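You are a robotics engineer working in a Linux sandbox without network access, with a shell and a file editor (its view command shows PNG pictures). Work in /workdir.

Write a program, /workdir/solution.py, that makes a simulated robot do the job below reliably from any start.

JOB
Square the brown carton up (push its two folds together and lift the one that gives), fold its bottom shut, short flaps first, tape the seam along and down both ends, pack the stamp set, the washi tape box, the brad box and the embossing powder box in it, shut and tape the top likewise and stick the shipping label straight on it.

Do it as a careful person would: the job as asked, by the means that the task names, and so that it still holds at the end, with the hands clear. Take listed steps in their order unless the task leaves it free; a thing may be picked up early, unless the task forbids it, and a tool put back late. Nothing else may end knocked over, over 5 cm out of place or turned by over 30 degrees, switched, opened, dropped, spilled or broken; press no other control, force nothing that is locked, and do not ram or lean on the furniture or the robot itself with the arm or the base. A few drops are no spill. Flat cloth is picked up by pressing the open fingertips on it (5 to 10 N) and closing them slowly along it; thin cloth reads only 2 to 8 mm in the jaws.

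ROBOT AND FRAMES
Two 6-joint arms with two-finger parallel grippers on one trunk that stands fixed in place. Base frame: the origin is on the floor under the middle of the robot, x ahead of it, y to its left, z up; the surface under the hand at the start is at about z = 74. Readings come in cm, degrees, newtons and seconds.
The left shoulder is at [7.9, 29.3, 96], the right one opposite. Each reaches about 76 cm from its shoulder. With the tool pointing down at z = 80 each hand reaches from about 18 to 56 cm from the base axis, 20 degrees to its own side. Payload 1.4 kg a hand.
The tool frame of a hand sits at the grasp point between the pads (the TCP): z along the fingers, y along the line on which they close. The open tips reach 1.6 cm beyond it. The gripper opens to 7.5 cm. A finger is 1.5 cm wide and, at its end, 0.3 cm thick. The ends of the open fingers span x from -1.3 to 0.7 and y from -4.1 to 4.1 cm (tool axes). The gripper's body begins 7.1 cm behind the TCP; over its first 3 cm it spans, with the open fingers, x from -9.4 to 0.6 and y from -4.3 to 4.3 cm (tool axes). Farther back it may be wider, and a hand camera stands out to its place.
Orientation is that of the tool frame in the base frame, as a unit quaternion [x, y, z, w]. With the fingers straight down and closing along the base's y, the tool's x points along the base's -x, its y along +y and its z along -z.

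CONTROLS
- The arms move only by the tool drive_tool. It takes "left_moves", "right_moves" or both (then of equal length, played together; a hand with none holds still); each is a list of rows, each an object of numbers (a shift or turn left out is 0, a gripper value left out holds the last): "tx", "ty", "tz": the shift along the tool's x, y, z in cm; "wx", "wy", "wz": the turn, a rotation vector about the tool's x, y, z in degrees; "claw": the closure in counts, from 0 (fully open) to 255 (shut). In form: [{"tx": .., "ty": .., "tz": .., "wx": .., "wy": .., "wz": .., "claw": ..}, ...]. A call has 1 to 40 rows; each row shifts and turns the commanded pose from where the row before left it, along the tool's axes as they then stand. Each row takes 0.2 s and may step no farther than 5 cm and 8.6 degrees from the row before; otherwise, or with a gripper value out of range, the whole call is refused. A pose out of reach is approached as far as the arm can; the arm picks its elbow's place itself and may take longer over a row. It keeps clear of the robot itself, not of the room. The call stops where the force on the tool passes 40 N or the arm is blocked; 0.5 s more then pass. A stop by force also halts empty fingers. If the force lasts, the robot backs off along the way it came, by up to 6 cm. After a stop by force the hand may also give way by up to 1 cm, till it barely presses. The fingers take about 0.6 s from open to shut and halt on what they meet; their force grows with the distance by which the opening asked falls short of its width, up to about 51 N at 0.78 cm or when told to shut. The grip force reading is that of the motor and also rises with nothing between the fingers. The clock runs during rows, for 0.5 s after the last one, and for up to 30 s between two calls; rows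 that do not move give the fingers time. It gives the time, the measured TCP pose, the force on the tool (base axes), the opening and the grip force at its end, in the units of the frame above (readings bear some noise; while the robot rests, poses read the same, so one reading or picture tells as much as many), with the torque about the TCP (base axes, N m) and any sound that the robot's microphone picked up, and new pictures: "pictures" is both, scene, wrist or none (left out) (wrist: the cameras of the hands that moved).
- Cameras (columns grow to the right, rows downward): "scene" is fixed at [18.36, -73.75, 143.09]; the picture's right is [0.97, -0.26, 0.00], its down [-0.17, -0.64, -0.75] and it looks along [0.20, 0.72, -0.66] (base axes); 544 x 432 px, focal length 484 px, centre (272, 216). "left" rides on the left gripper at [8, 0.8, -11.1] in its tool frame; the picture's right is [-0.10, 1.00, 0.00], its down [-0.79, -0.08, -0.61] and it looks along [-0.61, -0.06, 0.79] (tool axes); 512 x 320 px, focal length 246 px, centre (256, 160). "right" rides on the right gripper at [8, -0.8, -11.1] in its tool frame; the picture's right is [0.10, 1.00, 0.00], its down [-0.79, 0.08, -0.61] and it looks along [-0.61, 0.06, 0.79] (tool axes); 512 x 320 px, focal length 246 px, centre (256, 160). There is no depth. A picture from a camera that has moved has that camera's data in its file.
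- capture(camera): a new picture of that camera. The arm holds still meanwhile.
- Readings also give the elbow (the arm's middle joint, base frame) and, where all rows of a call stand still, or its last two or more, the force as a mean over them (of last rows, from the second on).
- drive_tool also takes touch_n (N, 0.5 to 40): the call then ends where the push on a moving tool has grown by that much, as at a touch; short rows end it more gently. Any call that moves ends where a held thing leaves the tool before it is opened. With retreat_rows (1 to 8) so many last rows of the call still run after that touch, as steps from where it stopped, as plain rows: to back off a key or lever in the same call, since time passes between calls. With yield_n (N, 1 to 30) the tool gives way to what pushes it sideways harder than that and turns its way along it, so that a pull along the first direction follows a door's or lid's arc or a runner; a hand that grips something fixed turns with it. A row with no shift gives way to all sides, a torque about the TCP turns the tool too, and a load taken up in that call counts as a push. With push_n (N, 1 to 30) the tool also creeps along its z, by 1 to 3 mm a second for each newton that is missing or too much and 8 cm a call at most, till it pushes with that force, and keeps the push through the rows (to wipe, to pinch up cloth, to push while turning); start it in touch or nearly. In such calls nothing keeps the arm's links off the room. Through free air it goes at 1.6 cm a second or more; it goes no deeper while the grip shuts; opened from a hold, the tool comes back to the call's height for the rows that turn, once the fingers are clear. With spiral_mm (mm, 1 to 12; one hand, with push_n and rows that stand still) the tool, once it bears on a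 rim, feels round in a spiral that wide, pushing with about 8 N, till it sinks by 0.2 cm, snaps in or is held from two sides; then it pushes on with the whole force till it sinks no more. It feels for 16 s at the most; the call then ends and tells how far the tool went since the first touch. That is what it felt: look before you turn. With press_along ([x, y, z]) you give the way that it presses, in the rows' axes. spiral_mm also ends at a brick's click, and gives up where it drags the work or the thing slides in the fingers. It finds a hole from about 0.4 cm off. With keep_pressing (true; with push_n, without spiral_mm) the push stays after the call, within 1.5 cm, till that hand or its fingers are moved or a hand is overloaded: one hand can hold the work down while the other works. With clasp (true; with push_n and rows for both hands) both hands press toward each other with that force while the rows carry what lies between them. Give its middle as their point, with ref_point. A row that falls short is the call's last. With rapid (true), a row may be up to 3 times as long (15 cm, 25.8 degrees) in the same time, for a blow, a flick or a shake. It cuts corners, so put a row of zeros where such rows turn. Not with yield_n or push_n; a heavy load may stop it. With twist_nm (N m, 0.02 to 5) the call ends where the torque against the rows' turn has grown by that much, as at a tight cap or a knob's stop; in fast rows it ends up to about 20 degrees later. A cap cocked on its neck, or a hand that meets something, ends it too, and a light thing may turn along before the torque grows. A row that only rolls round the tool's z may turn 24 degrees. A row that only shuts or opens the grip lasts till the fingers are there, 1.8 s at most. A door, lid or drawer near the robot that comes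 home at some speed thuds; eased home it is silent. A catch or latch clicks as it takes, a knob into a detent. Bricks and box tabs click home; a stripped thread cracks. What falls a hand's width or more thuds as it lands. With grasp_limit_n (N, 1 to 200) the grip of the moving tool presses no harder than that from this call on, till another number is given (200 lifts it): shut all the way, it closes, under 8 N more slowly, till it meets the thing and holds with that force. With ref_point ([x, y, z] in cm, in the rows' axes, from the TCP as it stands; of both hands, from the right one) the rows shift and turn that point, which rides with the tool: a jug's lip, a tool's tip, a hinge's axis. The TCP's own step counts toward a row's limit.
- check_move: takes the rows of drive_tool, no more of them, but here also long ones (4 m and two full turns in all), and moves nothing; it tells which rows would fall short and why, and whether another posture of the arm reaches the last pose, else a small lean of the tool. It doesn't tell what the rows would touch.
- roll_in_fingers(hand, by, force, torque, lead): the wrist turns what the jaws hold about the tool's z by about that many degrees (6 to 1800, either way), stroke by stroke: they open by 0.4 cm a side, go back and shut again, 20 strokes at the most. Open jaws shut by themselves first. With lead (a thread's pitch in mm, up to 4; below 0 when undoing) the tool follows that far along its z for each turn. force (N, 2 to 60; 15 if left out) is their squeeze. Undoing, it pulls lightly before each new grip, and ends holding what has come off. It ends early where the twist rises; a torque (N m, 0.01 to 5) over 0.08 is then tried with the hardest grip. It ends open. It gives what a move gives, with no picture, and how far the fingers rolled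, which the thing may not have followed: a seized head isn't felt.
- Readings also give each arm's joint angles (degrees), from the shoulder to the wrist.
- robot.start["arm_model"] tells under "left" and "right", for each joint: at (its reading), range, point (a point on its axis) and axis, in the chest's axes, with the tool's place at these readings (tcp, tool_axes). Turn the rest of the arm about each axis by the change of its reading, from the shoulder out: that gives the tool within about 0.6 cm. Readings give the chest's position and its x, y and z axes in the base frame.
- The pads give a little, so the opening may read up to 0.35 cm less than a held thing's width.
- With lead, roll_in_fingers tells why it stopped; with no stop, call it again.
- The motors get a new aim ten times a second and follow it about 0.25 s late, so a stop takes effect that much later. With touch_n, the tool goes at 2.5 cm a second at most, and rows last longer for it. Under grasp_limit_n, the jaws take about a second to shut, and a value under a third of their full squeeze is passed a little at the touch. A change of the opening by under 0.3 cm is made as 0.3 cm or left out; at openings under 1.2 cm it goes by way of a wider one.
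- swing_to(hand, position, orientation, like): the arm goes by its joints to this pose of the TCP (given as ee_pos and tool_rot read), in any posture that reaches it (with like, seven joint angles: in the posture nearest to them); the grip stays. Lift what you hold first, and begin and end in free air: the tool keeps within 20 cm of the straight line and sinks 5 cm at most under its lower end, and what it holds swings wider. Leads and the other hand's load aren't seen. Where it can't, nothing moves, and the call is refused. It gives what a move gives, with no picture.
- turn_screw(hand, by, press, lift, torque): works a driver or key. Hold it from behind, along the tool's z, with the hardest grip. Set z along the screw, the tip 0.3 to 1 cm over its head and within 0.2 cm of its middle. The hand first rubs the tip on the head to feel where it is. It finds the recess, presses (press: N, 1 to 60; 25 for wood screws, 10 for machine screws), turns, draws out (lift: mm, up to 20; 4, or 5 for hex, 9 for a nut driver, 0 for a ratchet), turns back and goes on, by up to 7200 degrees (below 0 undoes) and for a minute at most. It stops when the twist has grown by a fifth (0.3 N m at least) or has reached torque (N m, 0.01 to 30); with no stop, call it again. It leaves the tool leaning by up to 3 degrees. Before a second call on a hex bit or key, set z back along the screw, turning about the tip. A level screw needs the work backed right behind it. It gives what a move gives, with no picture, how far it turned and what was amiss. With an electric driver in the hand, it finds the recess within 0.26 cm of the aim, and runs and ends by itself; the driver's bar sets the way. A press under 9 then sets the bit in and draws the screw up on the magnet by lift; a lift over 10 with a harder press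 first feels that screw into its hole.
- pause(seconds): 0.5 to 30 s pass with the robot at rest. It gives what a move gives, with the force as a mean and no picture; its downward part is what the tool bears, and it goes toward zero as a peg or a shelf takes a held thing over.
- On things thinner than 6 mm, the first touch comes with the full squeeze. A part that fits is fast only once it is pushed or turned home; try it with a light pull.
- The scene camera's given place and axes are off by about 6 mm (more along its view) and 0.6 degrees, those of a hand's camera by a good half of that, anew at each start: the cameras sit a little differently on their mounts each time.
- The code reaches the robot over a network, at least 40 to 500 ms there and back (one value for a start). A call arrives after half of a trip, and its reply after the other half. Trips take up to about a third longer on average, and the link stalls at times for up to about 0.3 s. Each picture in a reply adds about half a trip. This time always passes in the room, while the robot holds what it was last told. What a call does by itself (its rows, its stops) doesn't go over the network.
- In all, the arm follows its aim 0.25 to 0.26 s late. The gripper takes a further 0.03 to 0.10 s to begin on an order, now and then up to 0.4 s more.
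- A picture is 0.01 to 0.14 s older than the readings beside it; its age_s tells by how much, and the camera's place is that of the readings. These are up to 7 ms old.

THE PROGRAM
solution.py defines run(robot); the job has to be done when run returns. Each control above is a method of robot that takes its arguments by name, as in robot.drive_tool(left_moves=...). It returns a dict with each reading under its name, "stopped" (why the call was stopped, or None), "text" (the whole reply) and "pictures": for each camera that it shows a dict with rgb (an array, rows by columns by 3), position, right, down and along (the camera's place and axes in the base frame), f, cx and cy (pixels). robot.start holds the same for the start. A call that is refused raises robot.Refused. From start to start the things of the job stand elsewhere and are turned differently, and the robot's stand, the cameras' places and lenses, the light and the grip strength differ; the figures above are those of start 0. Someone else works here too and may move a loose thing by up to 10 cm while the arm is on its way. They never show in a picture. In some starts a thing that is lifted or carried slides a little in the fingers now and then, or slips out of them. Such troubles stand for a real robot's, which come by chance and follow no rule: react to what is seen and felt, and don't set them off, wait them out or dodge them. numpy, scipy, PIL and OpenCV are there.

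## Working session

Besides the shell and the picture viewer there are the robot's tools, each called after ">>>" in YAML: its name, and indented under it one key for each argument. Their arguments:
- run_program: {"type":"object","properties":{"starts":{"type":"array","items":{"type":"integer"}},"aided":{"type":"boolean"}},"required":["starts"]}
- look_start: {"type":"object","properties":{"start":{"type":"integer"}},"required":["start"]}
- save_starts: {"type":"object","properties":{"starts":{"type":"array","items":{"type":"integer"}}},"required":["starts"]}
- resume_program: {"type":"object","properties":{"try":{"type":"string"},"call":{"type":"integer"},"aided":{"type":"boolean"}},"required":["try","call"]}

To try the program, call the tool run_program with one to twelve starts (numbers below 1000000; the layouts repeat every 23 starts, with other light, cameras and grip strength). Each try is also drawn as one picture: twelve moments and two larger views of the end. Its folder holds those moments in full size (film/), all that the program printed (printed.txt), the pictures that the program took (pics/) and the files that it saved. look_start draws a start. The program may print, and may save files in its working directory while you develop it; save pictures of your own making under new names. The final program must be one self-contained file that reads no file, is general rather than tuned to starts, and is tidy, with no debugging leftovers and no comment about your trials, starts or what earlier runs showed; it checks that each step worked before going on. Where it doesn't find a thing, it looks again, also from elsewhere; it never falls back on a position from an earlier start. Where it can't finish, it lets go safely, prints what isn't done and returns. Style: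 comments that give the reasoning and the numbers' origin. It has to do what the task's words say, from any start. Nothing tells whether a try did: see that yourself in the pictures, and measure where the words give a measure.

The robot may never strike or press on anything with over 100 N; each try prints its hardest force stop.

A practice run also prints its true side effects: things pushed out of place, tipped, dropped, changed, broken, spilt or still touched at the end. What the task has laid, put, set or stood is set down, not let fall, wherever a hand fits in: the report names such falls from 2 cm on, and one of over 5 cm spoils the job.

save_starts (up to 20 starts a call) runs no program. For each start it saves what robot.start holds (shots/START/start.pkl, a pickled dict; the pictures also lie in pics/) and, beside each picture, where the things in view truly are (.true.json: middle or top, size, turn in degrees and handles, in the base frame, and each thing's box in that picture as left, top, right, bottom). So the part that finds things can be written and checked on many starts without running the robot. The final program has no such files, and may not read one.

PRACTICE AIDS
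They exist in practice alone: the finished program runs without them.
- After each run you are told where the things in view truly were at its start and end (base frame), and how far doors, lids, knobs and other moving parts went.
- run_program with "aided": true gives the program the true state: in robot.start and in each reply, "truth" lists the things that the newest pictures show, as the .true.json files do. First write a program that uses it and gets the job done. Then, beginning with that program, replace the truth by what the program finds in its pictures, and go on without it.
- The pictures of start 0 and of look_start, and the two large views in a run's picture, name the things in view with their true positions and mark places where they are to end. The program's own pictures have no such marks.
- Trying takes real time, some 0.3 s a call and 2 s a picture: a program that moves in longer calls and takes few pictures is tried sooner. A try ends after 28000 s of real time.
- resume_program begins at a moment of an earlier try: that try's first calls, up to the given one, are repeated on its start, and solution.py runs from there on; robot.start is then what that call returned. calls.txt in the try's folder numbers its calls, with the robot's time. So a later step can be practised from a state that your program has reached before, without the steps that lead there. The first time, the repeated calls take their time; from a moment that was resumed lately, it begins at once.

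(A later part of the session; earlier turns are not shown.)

```bash
cd /workdir; cat src/a_kin.py; cat src/b_arm.py
```

```text
import itertools
import math

import cv2
import numpy as np
from scipy.optimize import least_squares
from scipy.spatial.transform import Rotation

X, Y, Z = np.eye(3)
O = np.zeros(3)
SIDES = ("left", "right")
TABLE = 74.0


class Trouble(Exception):
    """A step did not work."""


class Stopped(Trouble):
    """The robot cut a move short."""


# ------------------------------------------------------------------ geometry


def V(*a):
    return np.array(a, float)


def norm(v):
    return float(np.linalg.norm(v))


def unit(v):
    return np.asarray(v, float) / np.linalg.norm(v)


def cos(deg):
    return np.cos(np.radians(deg))


def sin(deg):
    return np.sin(np.radians(deg))


def wrap(deg, period=360.0):
    return (deg + period / 2) % period - period / 2


def turn(v):
    """The matrix of a rotation vector in degrees."""
    return cv2.Rodrigues(np.radians(np.asarray(v, float)))[0]


def rotvec(R):
    return np.degrees(Rotation.from_matrix(R).as_rotvec())


def Rx(deg):
    c, s = math.cos(math.radians(deg)), math.sin(math.radians(deg))
    return np.array([[1, 0, 0], [0, c, -s], [0, s, c]])


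def Ry(deg):
    c, s = math.cos(math.radians(deg)), math.sin(math.radians(deg))
    return np.array([[c, 0, s], [0, 1, 0], [-s, 0, c]])


def Rz(deg):
    c, s = math.cos(math.radians(deg)), math.sin(math.radians(deg))
    return np.array([[c, -s, 0], [s, c, 0], [0, 0, 1]])


def frame(z, x):
    """Axes with z as given and x as near to the given one as can be."""
    z = unit(z)
    x = unit(x - (x @ z) * z)
    return np.column_stack([x, np.cross(z, x), z])


CUBE = np.array(list(itertools.product((-0.5, 0.5), repeat=3)))


class Box:
    def __init__(self, centre, R, size):
        self.centre, self.R, self.size = np.asarray(centre, float), R, np.asarray(size, float)

    def corners(self):
        return self.centre + (CUBE * self.size) @ self.R.T

    def distance(self, points):
        """Signed distance of the points from the box."""
        d = np.abs((points - self.centre) @ self.R) - self.size / 2
        return np.linalg.norm(np.maximum(d, 0), axis=-1) + np.minimum(d.max(-1), 0)


# ---------------------------------------------------------------- kinematics

# Link lengths and joint ranges are those of robot.start["arm_model"]; its third joint is fixed.
UPPER, FORE, FORE_UP, WRIST, HAND, TIP_OFF = 26.4, 24.5, 6.0, 7.4, 16.63, 4.4
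Q_LOW, Q_HIGH = V(-148, -88, 2, -88, 2, -118), V(173, 118, 175, 88, 178, 118)
DOWN = np.diag([-1.0, 1.0, -1.0])  # fingers down, camera toward the robot


def shoulder(sign):
    return V(6, 30 * sign, 96)


def chain(sign, q):
    """A point on each joint's axis, the axes, and the tool pose; sign is +1 for the left arm."""
    R1 = Rz(-sign * q[0])
    p2 = shoulder(sign) + 2 * R1[:, 0]
    p3 = p2 + UPPER * (R1 @ Ry(q[1]))[:, 2]
    p4 = p3 + R1 @ Ry(q[1] + q[2] - 90) @ V(FORE, 0, FORE_UP)
    R4 = R1 @ Ry(q[1] + q[2] + q[3] - 180)
    p5 = p4 - WRIST * R4[:, 2]
    R5 = R4 @ Rx(sign * (q[4] - 90))
    R6 = R5 @ Rz(sign * q[5])
    points = np.array([shoulder(sign), p2, p3, p4, p5, p5])
    axes = np.array([-sign * Z, R1[:, 1], R1[:, 1], R1[:, 1], sign * R4[:, 0], sign * R5[:, 2]])
    return points, axes, p5 + R6 @ V(-TIP_OFF, 0, -HAND), R6 @ DOWN


def forward(sign, q):
    return chain(sign, q)[2:]


def inverse(sign, p, R):
    """Joint angles (elbow up) for a tool pose, and how many cm the wrist could reach farther."""
    w = p - HAND * R[:, 2] - TIP_OFF * R[:, 0] - shoulder(sign)
    yaw = math.atan2(w[1], w[0])
    M = Rz(-math.degrees(yaw)) @ R @ DOWN
    side = math.asin(max(-1.0, min(1.0, -M[1, 2])))
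    pitch = math.atan2(M[0, 2], M[2, 2])
    roll = math.atan2(M[1, 0], M[1, 1])
    r = math.hypot(w[0], w[1]) - 2 + WRIST * math.sin(pitch)
    h = w[2] + WRIST * math.cos(pitch)
    fore, d = math.hypot(FORE, FORE_UP), math.hypot(r, h)
    bend = math.acos(max(-1.0, min(1.0, (d * d - UPPER**2 - fore**2) / (2 * UPPER * fore))))
    q2 = math.atan2(r, h) - math.atan2(fore * math.sin(bend), UPPER + fore * math.cos(bend))
    q3 = bend + math.atan2(FORE_UP, FORE)
    q4 = (pitch - q2 - q3) % (2 * math.pi) - math.pi
    return np.degrees([-sign * yaw, q2, q3, q4, sign * side + math.pi / 2, sign * roll]), UPPER + fore - d


# ---------------------------------------------------------------------- arms

TIP = V(-0.3, 0, 1.6)  # the middle of the shut fingertips, in tool axes
STIFFNESS = V(80, 80, 80, 10, 10, 10)  # N m per radian: joint deflection against the force read
FRICTION = V(0.22, 0.55, 0.5, 0.4, 0.5, 0.4)  # degrees by which each joint rests short of its aim
# The finger's outline as the hand cameras show it: z, the x of its slanted edge, its thickness.
FINGER = ((1.6, -1.3, 0.3), (0, -1.9, 0.5), (-1.5, -3.0, 0.9), (-3, -4.5, 1.5), (-4.3, -6.7, 2.1),
          (-5.3, -9.4, 2.3), (-6.7, -9.4, 2.3))


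def hand_shape(width):
    """The hand as balls (x, y, z, radius) in tool axes; the first ones are the fingertips."""
    balls = []
    for z, back, thick in FINGER:
        for x in np.linspace(0.6, back, 2 + int(-back / 1.6)):
            balls += [(x, s * (width / 2 + y), z, 0) for s in (1, -1) for y in (0, thick)]
    balls += [(x, y, -8, 0.9) for x in (-8.5, -6.5, -4.4, -2.3, -0.3) for y in (-3.4, -1.2, 1.2, 3.4)]
    balls += [(-TIP_OFF, 0, z, 3.1) for z in (-10.5, -13, -15.5, -18)]
    balls += [(x, 0, -11.7, 0.9) for x in (0.5, 2.5, 4.5, 6.5)] + [(8.8, 0, -11.9, 2.2)]
    return np.array(balls)


class Aim:
    """What a hand is to do: bring its point `at` to p, with axes R, and exert `push` there."""

    def __init__(self, p, R, at=TIP, push=O):
        self.p, self.R, self.at, self.push = np.asarray(p, float), R, at, push

    def pose(self):
        return self.p - self.R @ self.at, self.R

    def moved(self, shift=O, push=O):
        return Aim(self.p + shift, self.R, self.at, push)

    def toward(self, other, share):
        p = self.p + self.R @ (other.at - self.at)
        R = self.R @ turn(share * rotvec(self.R.T @ other.R))
        return Aim(p + share * (other.p - p), R, other.at, self.push + share * (other.push - self.push))


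class Arm:
    """One arm: its calibration, its readings, and the command that it holds."""

    def __init__(self, side, reading):
        self.side, self.sign = side, 1 if side == "left" else -1
        self.error = np.zeros(18)  # joint zeros, base turn and shift, camera turn and shift
        self.load = None  # (weight, centre of mass in tool axes) of what it carries
        self.read(reading)
        self.rest()

    def read(self, reading):
        self.q = np.array(reading[self.side + "_joint angles"])[[0, 1, 3, 4, 5, 6]]
        self.width = reading[self.side + "_grip_width"]

    def rest(self):
        """Take the present place as the command, as the robot does after a stop."""
        self.sent, self.lead = self.q.copy(), np.zeros(6)
        self.aim = Aim(*self.pose(), at=O)

    def to_world(self, p, R=None, error=None):
        error = self.error if error is None else error
        B, s = turn(error[6:9]), shoulder(self.sign)
        p = s + (p - s) @ B.T + error[9:12]
        return p if R is None else (p, B @ R)

    def pose(self, q=None, error=None):
        """Where the tool truly is at these joint readings."""
        error = self.error if error is None else error
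        return self.to_world(*forward(self.sign, (self.q if q is None else q) + error[:6]), error)

    def point(self, at=TIP):
        p, R = self.pose()
        return p + R @ at

    def joints(self, aim):
        """The readings at which the tool is at the aim, and the command that holds it there."""
        B, s = turn(self.error[6:9]), shoulder(self.sign)
        p, R = aim.pose()
        q, spare = inverse(self.sign, s + B.T @ (p - s - self.error[9:12]), B.T @ R)
        points, axes, p, R = chain(self.sign, q)
        forces = [(aim.push, aim.at)] + ([(self.load[0] * Z, self.load[1])] if self.load else [])
        torque = sum(np.cross(axes, (p + R @ at - points) / 100) @ f for f, at in forces)
        q = q - self.error[:6]
        return q, q + np.degrees(torque / STIFFNESS), spare

    def margin(self, aim):
        """Degrees left to the nearest joint limit; a cm of reach counts as 8 of them."""
        q, command, spare = self.joints(aim)
        both = np.array([q, command])
        return min((both - Q_LOW).min(), (Q_HIGH - both).min(), 8 * (spare - 0.4), 2 * (both[:, 2].min() - 25))

    def push(self, at):
        """The force that the point exerts, from how far the joints are held off their command."""
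        points, axes, p, R = chain(self.sign, self.q + self.error[:6])
        torque = np.radians(self.sent - self.lead - self.q) * STIFFNESS
        if self.load:
            torque -= np.cross(axes, (p + R @ self.load[1] - points) / 100) @ (self.load[0] * Z)
        weight = 1 / (FRICTION * STIFFNESS)
        J = np.cross(axes, (p + R @ at - points) / 100)
        return np.linalg.lstsq(J * weight[:, None], torque * weight, rcond=None)[0]

    def balls(self, q=None, width=None):
        """The hand and the links from the elbow on, as centres and radii."""
        q = (self.q if q is None else q) + self.error[:6]
        points, axes, p, R = chain(self.sign, q)
        hand = hand_shape(self.width if width is None else width)
        links = [points[2] + k * (points[3] - points[2]) for k in np.linspace(0, 1, 7)]
        links += [(points[3] + points[4]) / 2] + [points[4] + k * self.sign * axes[4] for k in (5, 7.5)]
        centres = np.vstack([p + hand[:, :3] @ R.T, links])
        return self.to_world(centres), np.r_[hand[:, 3], np.full(len(links), 3.7)]

    def clearance(self, aim, boxes, width=None):
        centres, radii = self.balls(self.joints(aim)[0], width)
        return min((box.distance(centres) - radii).min() for box in boxes)


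class Body:
    """Both arms, moved through drive_tool."""

    ROW = (4.6, 8.0)  # cm and degrees a row, just inside drive_tool's limits

    def __init__(self, robot):
        self.robot = robot
        self.left, self.right = self.arms = [Arm(side, robot.start) for side in SIDES]

    def send(self, commands, claws=None, **options):
        """Play lists of joint commands, leading each joint by its friction."""
        poses = {}
        for arm, qs in commands.items():
            poses[arm] = [forward(arm.sign, arm.sent)]
            for q in qs:
                arm.lead = np.clip(arm.lead + q - (arm.sent - arm.lead), -FRICTION, FRICTION)
                arm.sent = q + arm.lead
                poses[arm].append(forward(arm.sign, arm.sent))
        self.play(poses, claws, **options)

    def play(self, poses, claws=None, **options):
        rows = {arm: [] for arm in poses}
        for k in range(1, len(next(iter(poses.values())))):
            steps = {arm: (P[k - 1][1].T @ (P[k][0] - P[k - 1][0]), rotvec(P[k - 1][1].T @ P[k][1]))
                     for arm, P in poses.items()}
            n = max(math.ceil(max(norm(t) / 4.95, norm(w) / 8.55, 0.5)) for t, w in steps.values())
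            for arm, (t, w) in steps.items():
                for i in range(n):
                    step = [*turn(-w * i / n) @ t / n, *w / n]
                    rows[arm].append(dict(zip(("tx", "ty", "tz", "wx", "wy", "wz"), map(float, step))))
        for arm, width in (claws or {}).items():
            rows[arm][0]["claw"] = round(255 * (1 - min(max(width, 0), 7.5) / 7.5))
        for k in range(0, len(next(iter(rows.values()))), 40):
            reply = self.robot.drive_tool(**{a.side + "_moves": r[k:k + 40] for a, r in rows.items()}, **options)
            for arm in self.arms:
                arm.read(reply)
            if reply["stopped"] or "short by" in reply["text"]:
                for arm in rows:
                    arm.rest()
                raise Stopped(reply["stopped"] or "a pose is out of reach")

    def move(self, paths, step=2.0, swing=6.0, claws=None, **options):
        """Straight from aim to aim, at so many cm and degrees a row; paths maps arms to aims."""
        paths = {arm: p if isinstance(p, list) else [p] for arm, p in paths.items()}
        commands = {arm: [] for arm in paths}
        for k in range(len(next(iter(paths.values())))):
            n = 1
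            for arm, path in paths.items():
                a, b = arm.aim.toward(path[k], 0), path[k]
                n = max(n, norm(b.p - a.p) / step, norm(rotvec(a.R.T @ b.R)) / swing, norm(b.push - a.push) / 1.5)
            n = math.ceil(n)
            for arm, path in paths.items():
                aims = [arm.aim.toward(path[k], (i + 1) / n) for i in range(n)]
                commands[arm] += [np.clip(arm.joints(a)[1], Q_LOW + 1, Q_HIGH - 1) for a in aims]
                arm.aim = path[k]
        self.send(commands, claws, **options)

    def travel(self, paths, pace=1.0, claws=None):
        """From aim to aim by the joints, through free air."""
        paths = {arm: p if isinstance(p, list) else [p] for arm, p in paths.items()}
        commands = {}
        for arm, path in paths.items():
            qs = [arm.sent - arm.lead]
            for aim in path:
                a, b = qs[-1], np.clip(arm.joints(aim)[1], Q_LOW + 1, Q_HIGH - 1)
                P = [forward(arm.sign, a + (b - a) * k / 12) for k in range(13)]
                n = 12 * max(max(norm(p - o) / self.ROW[0], norm(rotvec(Q.T @ R)) / self.ROW[1])
                             for (o, Q), (p, R) in zip(P, P[1:]))
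                n = math.ceil(n / pace / 0.9 + 0.01)
                qs += [a + (b - a) * (k + 1) / n for k in range(n)]
            commands[arm], arm.aim = qs[1:], path[-1]
        n = max(map(len, commands.values()))
        self.send({arm: qs + qs[-1:] * (n - len(qs)) for arm, qs in commands.items()}, claws)

    def grip(self, claws, **options):
        self.play({arm: [forward(arm.sign, arm.sent)] * 2 for arm in claws}, claws, **options)

    def settle(self, *arms, within=0.2):
        """Work off what friction has left between the aims and the readings, in free air."""
        for _ in range(3):
            poses = {}
            for arm in arms:
                if norm(arm.point(arm.aim.at) - arm.aim.p) > within:
                    q, command, _ = arm.joints(arm.aim)
                    miss, before = q - arm.q, forward(arm.sign, arm.sent)
                    back = (miss * arm.lead < 0) & (np.abs(miss) > 0.2)
                    arm.lead = np.clip(np.where(back, np.sign(miss) * FRICTION, arm.lead + miss), -2.5, 2.5)
                    arm.sent = command + arm.lead
                    poses[arm] = [before, forward(arm.sign, arm.sent)]
            if not poses:
                return
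            self.play(poses)
```

```bash
cd /workdir; cat src/dev.py; cat exp/common.py; cat tools/build.py tools/lib.py tools/out.sh
```

```text
# ------------------------------------------------------------------ dev only
import pickle, base64, zlib, traceback, time
np.set_printoptions(precision=2, suppress=True, linewidth=200)
RESUME = None
CAL = None

def enc(o, memo):
    if isinstance(o, Spy): return ('__spy__',)
    if isinstance(o, (list, tuple)) and not hasattr(o, '_fields'): return type(o)(enc(x, memo) for x in o)
    if isinstance(o, dict): return {k: enc(v, memo) for k, v in o.items()}
    if type(o).__name__ in globals() and globals()[type(o).__name__] is type(o) and hasattr(o, '__dict__'):
        if id(o) in memo: return ('__ref__', id(o))
        memo[id(o)] = 1
        return ('__obj__', id(o), type(o).__name__, enc({k: v for k, v in o.__dict__.items() if not k.startswith('_')}, memo))
    return o

def dec(o, memo, spy):
    if isinstance(o, tuple) and len(o) and isinstance(o[0], str):
        if o[0] == '__spy__': return spy
        if o[0] == '__ref__': return memo[o[1]]
        if o[0] == '__obj__':
            memo[o[1]] = x = object.__new__(globals()[o[2]]); x.__dict__.update(dec(o[3], memo, spy)); return x
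    if isinstance(o, (list, tuple)): return type(o)(dec(x, memo, spy) for x in o)
    if isinstance(o, dict): return {k: dec(v, memo, spy) for k, v in o.items()}
    return o

class Spy:
    def __init__(s, robot):
        s.r = robot; s.start = robot.start; s.Refused = robot.Refused; s.n = 0; s.truth = {}; s.marks = {}; s.log = []; s.last = {}
        s.take(robot.start, 'start')
    def take(s, r, tag):
        if 'left_ee_pos' in r: s.last = {k: v for k, v in r.items() if k not in ('pictures', 'truth', 'text')}
        for t in r.get('truth') or []: s.truth[t['name']] = t
        if r.get('pictures'):
            pics = {k: dict(v, rgb=cv2.imencode('.png', v['rgb'])[1]) for k, v in r['pictures'].items()}
            s.log.append(dict(n=s.n, tag=tag, pictures=pics, truth=r.get('truth'), last=s.last))
        if r.get('stopped') or 'short' in r.get('text', '') or 'sound' in r.get('text', '') or 'heard' in r.get('text', ''):
            print('   >>#%d' % s.n, [l[:230] for l in r['text'].split('\n') if not l.startswith(('left_', 'right_', 'chest', 'time_s', 'right joints', 'left joints', 'pictures', 'stops so'))])
        return r
    def __getattr__(s, name):
        f = getattr(s.r, name)
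        def call(**k):
            r = f(**k); s.n += 1
            return s.take(r, k.get('camera', name))
        return call
    def mark(s, name, state):
        s.marks[name] = zlib.compress(pickle.dumps(dict(n=s.n, truth=s.truth, last=s.last, state=enc(state, {}))))
        print('MARK', name, s.n, 't', s.last.get('time_s'))
    def resume(s):
        d = pickle.loads(zlib.decompress(base64.b64decode(RESUME))); s.n, s.truth, s.last = d['n'], d['truth'], d['last']
        return dec(d['state'], {}, s)
    def save(s):
        pickle.dump(s.marks, open('marks.pkl', 'wb')); pickle.dump(s.log, open('log.pkl', 'wb'))

def tell(b, *arms, tag=''):
    for a in arms or b.arms:
        print('#%d' % b.robot.n, tag, a.side[0], 'aim', np.round(a.aim.p, 1), 'err', a.point(a.aim.at) - a.aim.p, np.round(rotvec(a.pose()[1] @ a.aim.R.T), 1), 'push', np.round(a.push(a.aim.at), 1), 'w', a.width, 'q', np.round(a.q).astype(int))

def snap(b, *cams):
    for c in cams: b.robot.capture(camera=c)

def angles(b, *cams):
    snap(b, *cams); T = b.robot.truth
    print('#%d   ang' % b.robot.n, ' '.join(f"{''.join(w[0] for w in n.split()[2:])}={t['now']:.0f}" for n, t in sorted(T.items()) if 'now' in t and not n.endswith(('back wall', 'left wall'))), [v for k, v in T.get('brown carton', {}).items() if k in ('centre', 'yaw', 'tilt')])

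def run(robot):
    spy = Spy(robot); b = None
    try:
        b = spy.resume() if RESUME else begin(spy)
        main(b)
    except Exception:
        print(traceback.format_exc()[-700:])
        for c in ('scene', 'left', 'right'): robot.capture(camera=c)
    finally:
        print(' ' * 1500)
        spy.save()

CAL13 = dict(left=[-0.01, -0.3, 1.18, 4.31, -0.23, -1.44, 0.42, -1.06, 0.0, 2.13, -0.26, -0.65, 0.01, 0.31, -0.09, -0.12, 0.24, -0.33],
 right=[-0.67, 1.7, 0.36, -6.15, -0.88, 1.88, -0.19, -2.0, -0.01, -3.01, -0.25, -0.1, 0.25, -0.13, -0.06, -0.1, 0.18, 0.11])
def begin(spy):
    b = Body(spy)
    for a in b.arms: a.error = V(*CAL13[a.side]); a.rest()
    return b
def scene(b):
    T=b.robot.truth; B=[Box(T[n]['centre'],Rz(T[n]['yaw']),T[n]['size']) for n in ('stamp set','washi tape box','brad box','embossing powder box')]
    g=V(*T['red tape gun']['centre']); G=Rz(T['red tape gun']['yaw'])
    B+=[Box(g+G@V(-9,-1.7,-.4),G,(12.6,2.4,3.2)),Box(g+G@V(3.8,.9,0),G,(9.6,9.6,5.6)),Box(g+G@V(12,-3,0),G,(6.5,6,5.6))]
    return B
def carton(b):
    c=b.robot.truth['brown carton']; return V(*c['centre'][:2],74),Rz(c['yaw']+90)

def square(b,tl=30,tr=25,over=124):
    L,R=b.arms
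    b.travel({L:Aim(V(32,18,96),DOWN),R:Aim(V(34,-28,96),DOWN)}); snap(b,'right','left')
    C,G=carton(b); e,d=G[:,0],-G[:,1]; B=scene(b)
    def fold(th): return C+10*d+.35*Z+14*(cos(th)*d+sin(th)*Z)
    plans={}
    for a,P,tilt,h in ((L,C-10*d+.35*Z,tl,.35),(R,fold(2),tr,.84)):
        best=None
        for off in (0,1,-1,2,-2,3,-3):
            for pitch in (0,10,20,30):
                Rt=frame(-Z+a.sign*np.tan(np.radians(tilt))*d+np.tan(np.radians(pitch))*e,-e)
                w=max(0,h/abs(Rt[2,1])-.6); w=w if w>.25 else 0
                aim=Aim(P+off*e,Rt,V(-.3 if pitch==0 else .4,-a.sign*(w/2+.3),1.6))
                c=a.clearance(aim.moved(-a.sign*.7*d),B,w); m=a.margin(aim.moved(O,a.sign*15*d))
                sc=min(c,1.5)+min(m,10)/5-.05*abs(off)-pitch/100
                if best is None or sc>best[0]: best=(sc,aim,w,off,pitch,c,m)
        plans[a]=best; print(a.side,np.round(best[2:],2))
    aL,aR=plans[L][1],plans[R][1]
    b.travel({L:aL.moved(-.7*d+8*Z),R:aR.moved(.7*d+8*Z)},claws={a:p[2]+.05*(p[2]>0) for a,p in plans.items()})
    b.move({L:aL.moved(-.7*d+Z),R:aR.moved(.7*d+Z)}); b.settle(L,R); tell(b)
    b.move({L:aL.moved(-.7*d,-4*Z),R:aR.moved(.7*d,-4*Z)},step=.5); tell(b); snap(b,'left','right')
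    u=unit((aR.p-aL.p)*V(1,1,0))
    b.move({L:[aL.moved(O,F*u-4*Z) for F in (5,15)],R:[aR.moved(O,-F*u-3*Z) for F in (5,15)]},step=.4); tell(b); snap(b,'left','right')
    b.move({L:aL.moved(O,15*u-4*Z),R:aR.moved(fold(12)-fold(2),-15*u+1.3*Z)},step=.5); tell(b); angles(b,'right')
    if b.robot.truth['brown carton right wall']['now']<3: raise Trouble('flat')
    eL,eR=(aL.p-C)@e,(aR.p-C)@e
    b.sq=dict(C=C,G=G,aL=aL,aR=aR,eL=eL,eR=eR)
    go(b,*[pair(b,th,F,0,down=3) for th,F in ((20,12),(30,9),(45,6),(60,4))],pair(b,72,2,0,down=1.5),step=1.2)
    go(b,pair(b,80,1.5,.5,2),pair(b,88,1,1,2,12),step=1.2)
def pair(b,th,F,k=1,phi=0,lean=0,down=0):
    C,G,aL,aR,eL,eR=[b.sq[n] for n in 'C G aL aR eL eR'.split()]
    C1,G1=V(37,-14,74),np.eye(3)
    Gk=G@turn(k*rotvec(G.T@G1)); Ck=C+k*(C1-C); e,d=Gk[:,0],-Gk[:,1]
    foot=Ck+10*d+.35*Z
    pl=foot+20*(-cos(phi)*d+sin(phi)*Z)+eL*e; pr=foot+14*(cos(th-phi)*d+sin(th-phi)*Z)+eR*e
    v=unit(pr-pl); T=Gk@G.T
    return Aim(pl,turn(-lean*e)@T@aL.R,aL.at,F*v*(V(1,1,0) if down else 1)-down*Z),Aim(pr,T@aR.R,aR.at,-F*v)
def go(b,*ps,**k):
    b.move({b.left:[p[0] for p in ps],b.right:[p[1] for p in ps]},**k); angles(b,'right')
def overbend(b,over=150):
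    go(b,*[pair(b,t,1.5,1,2+.6*(t-88),12) for t in (100,112,124,136,over)],step=1.2); snap(b,'scene'); tell(b)
    go(b,*[pair(b,t,1,1,max(0,2+.6*(t-100)),12) for t in (136,124,112,100)],step=1.2)
    p=pair(b,84,0,1,0,12)
    go(b,pair(b,92,0,1,0,12),(p[0].moved(Y+.5*Z),p[1].moved(-Y+Z)),step=1)
def clamp(b,C,G,pitch,gap,F,w=None):
    L,R=b.arms
    return {a:Aim(C+G@V(0,a.sign*(10.35+gap),0),G@Ry(-pitch)@Rx(-a.sign*al)@Rz(-90)@DOWN,V(x,0,1.6),-a.sign*F*G[:,1]) for a,al,x in ((L,62,-1.1),(R,40,.6))}
TBL=Box(V(50,-20,69),np.eye(3),(120,150,10))
def hold(a,C,G,cfg,t=0,gap=0,F=0):
    s,al,p0,up=cfg
    return Aim(C+G@Ry(t)@V(0,0,up)+G@V(0,a.sign*(10.35+gap),0),G@Ry(t-p0)@Rx(-a.sign*al)@Rz(a.sign*90*s)@DOWN,V(.6,0,1.6) if s>0 else V(-1.1,0,1.6) if s<0 else V(0,-.3*a.sign,1.6),-a.sign*F*G[:,1])
def pickcfg(a,keys,B,p0min=55):
    best=[]
    for s,als in ((0,(35,45)),):
        for al in als:
            for p0 in range(p0min,80,5):
                cfg=(s,al,p0,0); aims=[hold(a,C,G,cfg,t,gap) for C,G,t,gap in keys]
                m=min(a.margin(x) for x in aims)
                if m>0: c=min(a.clearance(x,B,0) for x in aims); best.append((min(m,12)/4+min(c,2.5),cfg,m,c))
    best=max(best); print(a.side,best); return best[1]
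def turn90(b,C,G,C1,G1,sg=1,F=7):
    L,R=b.arms; B=scene(b)+[TBL]; zt=74+15.5
    keys=[(C,G,0,2.5),(C,G,0,0),(V(*C1[:2],zt),G1,sg*45,0),(C1,G1,sg*90,0),(C1,G1,sg*90,2.5)]
    cfg={a:pickcfg(a,keys,B) for a in b.arms}
    def H(C,G,t=0,gap=0,F=0): return {a:hold(a,C,G,cfg[a],sg*t,gap,F) for a in b.arms}
    b.travel(H(C+7*Z,G,0,4),claws={L:0,R:0})
    b.move(H(C,G,0,2)); b.settle(L,R); angles(b,'scene')
    b.move(H(C,G),step=.7); b.move(H(C,G,0,0,F),step=.5); tell(b); angles(b,'left','right')
    b.move(H(C+3*Z,G,0,0,F),step=1)
    for t in (15,45,70):
        k=min(1,t/45); b.move(H(V(*(C+k*(C1-C))[:2],zt),G@turn(k*rotvec(G.T@G1)),t,0,F),step=1.2,swing=4); angles(b,'scene')
    b.move(H(C1+1.5*Z,G1,90,0,F),step=1,swing=4); tell(b); angles(b,'scene')
    b.move(H(C1-.2*Z,G1,90,0,F),step=.5)
    b.move(H(C1-.2*Z,G1,90,0,0),step=.7); b.move(H(C1,G1,90,2.5,0),step=.7); angles(b,'scene')
    b.move(H(C1+6*Z,G1,90,4,0))
def standing(b):
    T=b.robot.truth; l,r=[V(*T['brown carton %s wall'%s]['centre']) for s in SIDES]
    C=(l+r)/2+4.8*Z; u=unit((l-r)*V(1,1,0)); u=u*np.sign(u[1])
    return C,np.column_stack([np.cross(u,Z),u,Z])
def shorts(b,C,G,deep=4):
    def H(i,z,al): return {a:Aim(C+G@V(-3,a.sign*(10-i),z),G@Rx(-a.sign*al)@DOWN) for a in b.arms}
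    def path(*ps): return {a:[H(*p)[a] for p in ps] for a in b.arms}
    b.travel(H(-3,5,30),claws={a:0 for a in b.arms}); b.settle(*b.arms)
    b.move(path((0,5,30),(2,4.5,25),(3.5,2.8,15),(4,.5,8)),step=1); angles(b,'scene')
    b.move(path((3.2,-2,3),(2.4,-deep,0)),step=1); tell(b); angles(b,'left','right')
    b.move(path((3.5,-1,3),(4,4,15),(0,8,30)),step=1.5); angles(b,'scene')
ROLLER=V(14.1,-4.8,0); GRIP=V(-5.8,-1.7,-.4); TG=Ry(-20)@np.diag([1.,-1,-1]); NOSE=TG.T@(ROLLER-GRIP)
def ori(psi,m=Y):
    gx=-Z*cos(psi)+m*sin(psi); gz=np.cross(Z,m); return np.column_stack([gx,np.cross(gz,gx),gz])
def gun(p,Gm,F=O): return Aim(p,Gm@TG,NOSE,F)
def apart(b,aims,w=(0,0)):
    (c,r),(d,s)=[a.balls(a.joints(aims[a])[0],k) for a,k in zip(b.arms,w)]
    return (np.linalg.norm(c[:,None]-d[None],axis=2)-r[:,None]-s[None]).min()
def longs(b,C,G,F=9):
    L,R=b.arms
    def H(a,th,l,T=0,gap=0,y=0,N=0):
        n=G@V(a.sign*cos(th),0,sin(th)); u=G@V(-a.sign*sin(th),0,cos(th))
        return Aim(C+G@V(a.sign*7,a.sign*y,0)+l*u+(.35+gap)*n,G@Ry(-5 if a is L else -20)@Rx(-a.sign*40)@Rz(0 if a is L else 90)@DOWN,V(.6,0,1.6) if a is L else V(0,.3,1.6),push=-T*n-N*u)
    def polar(a):
        p=G.T@(a.point(a.aim.at)-C)*V(a.sign,1,1)-V(7,0,0); return np.degrees(np.arctan2(-p[0],p[2]))+3,np.hypot(p[0],p[2])
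    b.travel({a:H(a,0,10,0,2.5,10) for a in b.arms})
    b.move({a:[H(a,0,9,0,2.5,4),H(a,0,6.2,0,2)] for a in b.arms}); b.settle(L,R)
    b.move({a:H(a,0,6.2) for a in b.arms},step=1)
    b.move({a:H(a,6,6.2,3.5) for a in b.arms},step=.7)
    th=6; T=5
    for k in range(16):
        b.move({a:H(a,min(90,th+10),5.8 if th<35 else 5.3,T,N=.7*cos(th)) for a in b.arms},step=.7)
        P=np.array([polar(a) for a in b.arms]); t=P[:,0].mean()
        print('T %.1f'%T,P.round(1).ravel(),end=' '); angles(b,'left')
        if t<th+5: T+=.7
        th=t
        if th>82: break
    b.move({a:H(a,90,4.8,7) for a in b.arms},step=.7); tell(b); angles(b,'scene')
    def S(z,F=0): return Aim(C+G@V(0,6,.35+z),G@Rx(-40)@Rz(-90)@DOWN,V(.6,0,1.6),push=-F*Z)
    b.move({a:[H(a,90,4.8,3),H(a,70,5,2),H(a,45,5,0,1),H(a,20,8,0,0,7)] for a in b.arms},step=1); angles(b,'scene')
    b.travel({R:Aim(V(34,-34,96),DOWN)}); C,G=standing(b)
    b.move({L:S(6.5)},claws={L:7}); b.settle(L)
    b.move({L:[S(3,3),S(0,9),S(0,F+5)]},step=.8); b.grip({L:3.5}); tell(b,L); angles(b,'scene','left')
def takegun(b):
    L,R=b.arms; t=b.robot.truth['red tape gun']; g=V(*t['centre']); G=Rz(t['yaw'])
    a=Aim(g+G@GRIP,Rz(22)@G@TG,O); 
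    b.travel({R:a.moved(9*Z)},claws={R:7.5}); b.settle(R); snap(b,'right')
    b.move({R:a},step=1.5); b.settle(R); b.grip({R:0}); tell(b,R); snap(b,'right')
    R.load=(4.5,TG.T@(V(2.5,0,0)-GRIP))
    b.move({R:a.moved(18*Z)}); snap(b,'right','scene')
def truenose(b):
    global NOSE
    R=b.right; t=b.robot.truth['red tape gun']; c=V(*t['centre']); p,Rt=R.pose(); gz=(Rt@TG.T)[:,2]
    h=unit(V(*t['handles'][0])-c); gz=unit(gz-(gz@h)*h); gx=turn(-(180+10.3)*gz)@h
    Gm=np.column_stack([gx,np.cross(gz,gx),gz]); n=Rt.T@(c+Gm@ROLLER-p)
    print('nose',n,'nominal',TG.T@(ROLLER-GRIP),'turn',rotvec((Rt@TG.T).T@Gm)); NOSE=n
# build.py exp/eN.py [run[:start] mark]
import sys,pickle,base64,glob,zlib,os
s=''.join(open(f).read() for f in sorted(glob.glob('src/[a-z]_*.py')))+open('src/dev.py').read()+open('exp/common.py').read()+open(sys.argv[1]).read()
if len(sys.argv)>2:
    r=sys.argv[2].split(':'); d=glob.glob(f'runs/{int(r[0]):03d}_start'+(r[1] if len(r)>1 else '*'))[0]
    m=pickle.load(open(d+'/marks.pkl','rb'))[sys.argv[3]]
    s=s.replace('RESUME = None','RESUME = %r'%base64.b64encode(m).decode())
    print('resume',d,pickle.loads(zlib.decompress(m))['n'])
open('solution.py','w').write(s)
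import glob,pickle,os
_s=''.join(open(f).read() for f in sorted(glob.glob('/workdir/src/[a-z]_*.py')))+open('/workdir/src/dev.py').read()+open('/workdir/exp/common.py').read()
exec(_s)
def arms(cal=None):
    st=pickle.load(open('/workdir/shots/13/start.pkl','rb')); A=[Arm(s,st) for s in SIDES]
    if cal:
        for a in A: a.error=V(*cal[a.side])
    return A
#!/bin/bash
d=$(ls -d /workdir/runs/* | tail -1); [ -n "$1" ] && d=$(ls -d /workdir/runs/$1* | tail -1)
grep -v '^ *$' $d/printed.txt | cut -c1-${2:-190}
```

```bash
cd /workdir; ls exp tools v | head -150
```

```text
exp:
common.py
e1.py
e10.py
e11.py
e12.py
e13.py
e14.py
e15.py
e16.py
e17.py
e2.py
e3.py
e4.py
e5.py
e6.py
e7.py
e8.py
e9.py

tools:
build.py
crop.py
dry.py
fitkin.py
last.sh
lib.py
maps.py
mont.py
out.sh
rect.py
stiff.py
truecam.py

v:
a.png
b.png
c.png
m.png
maps.png
```

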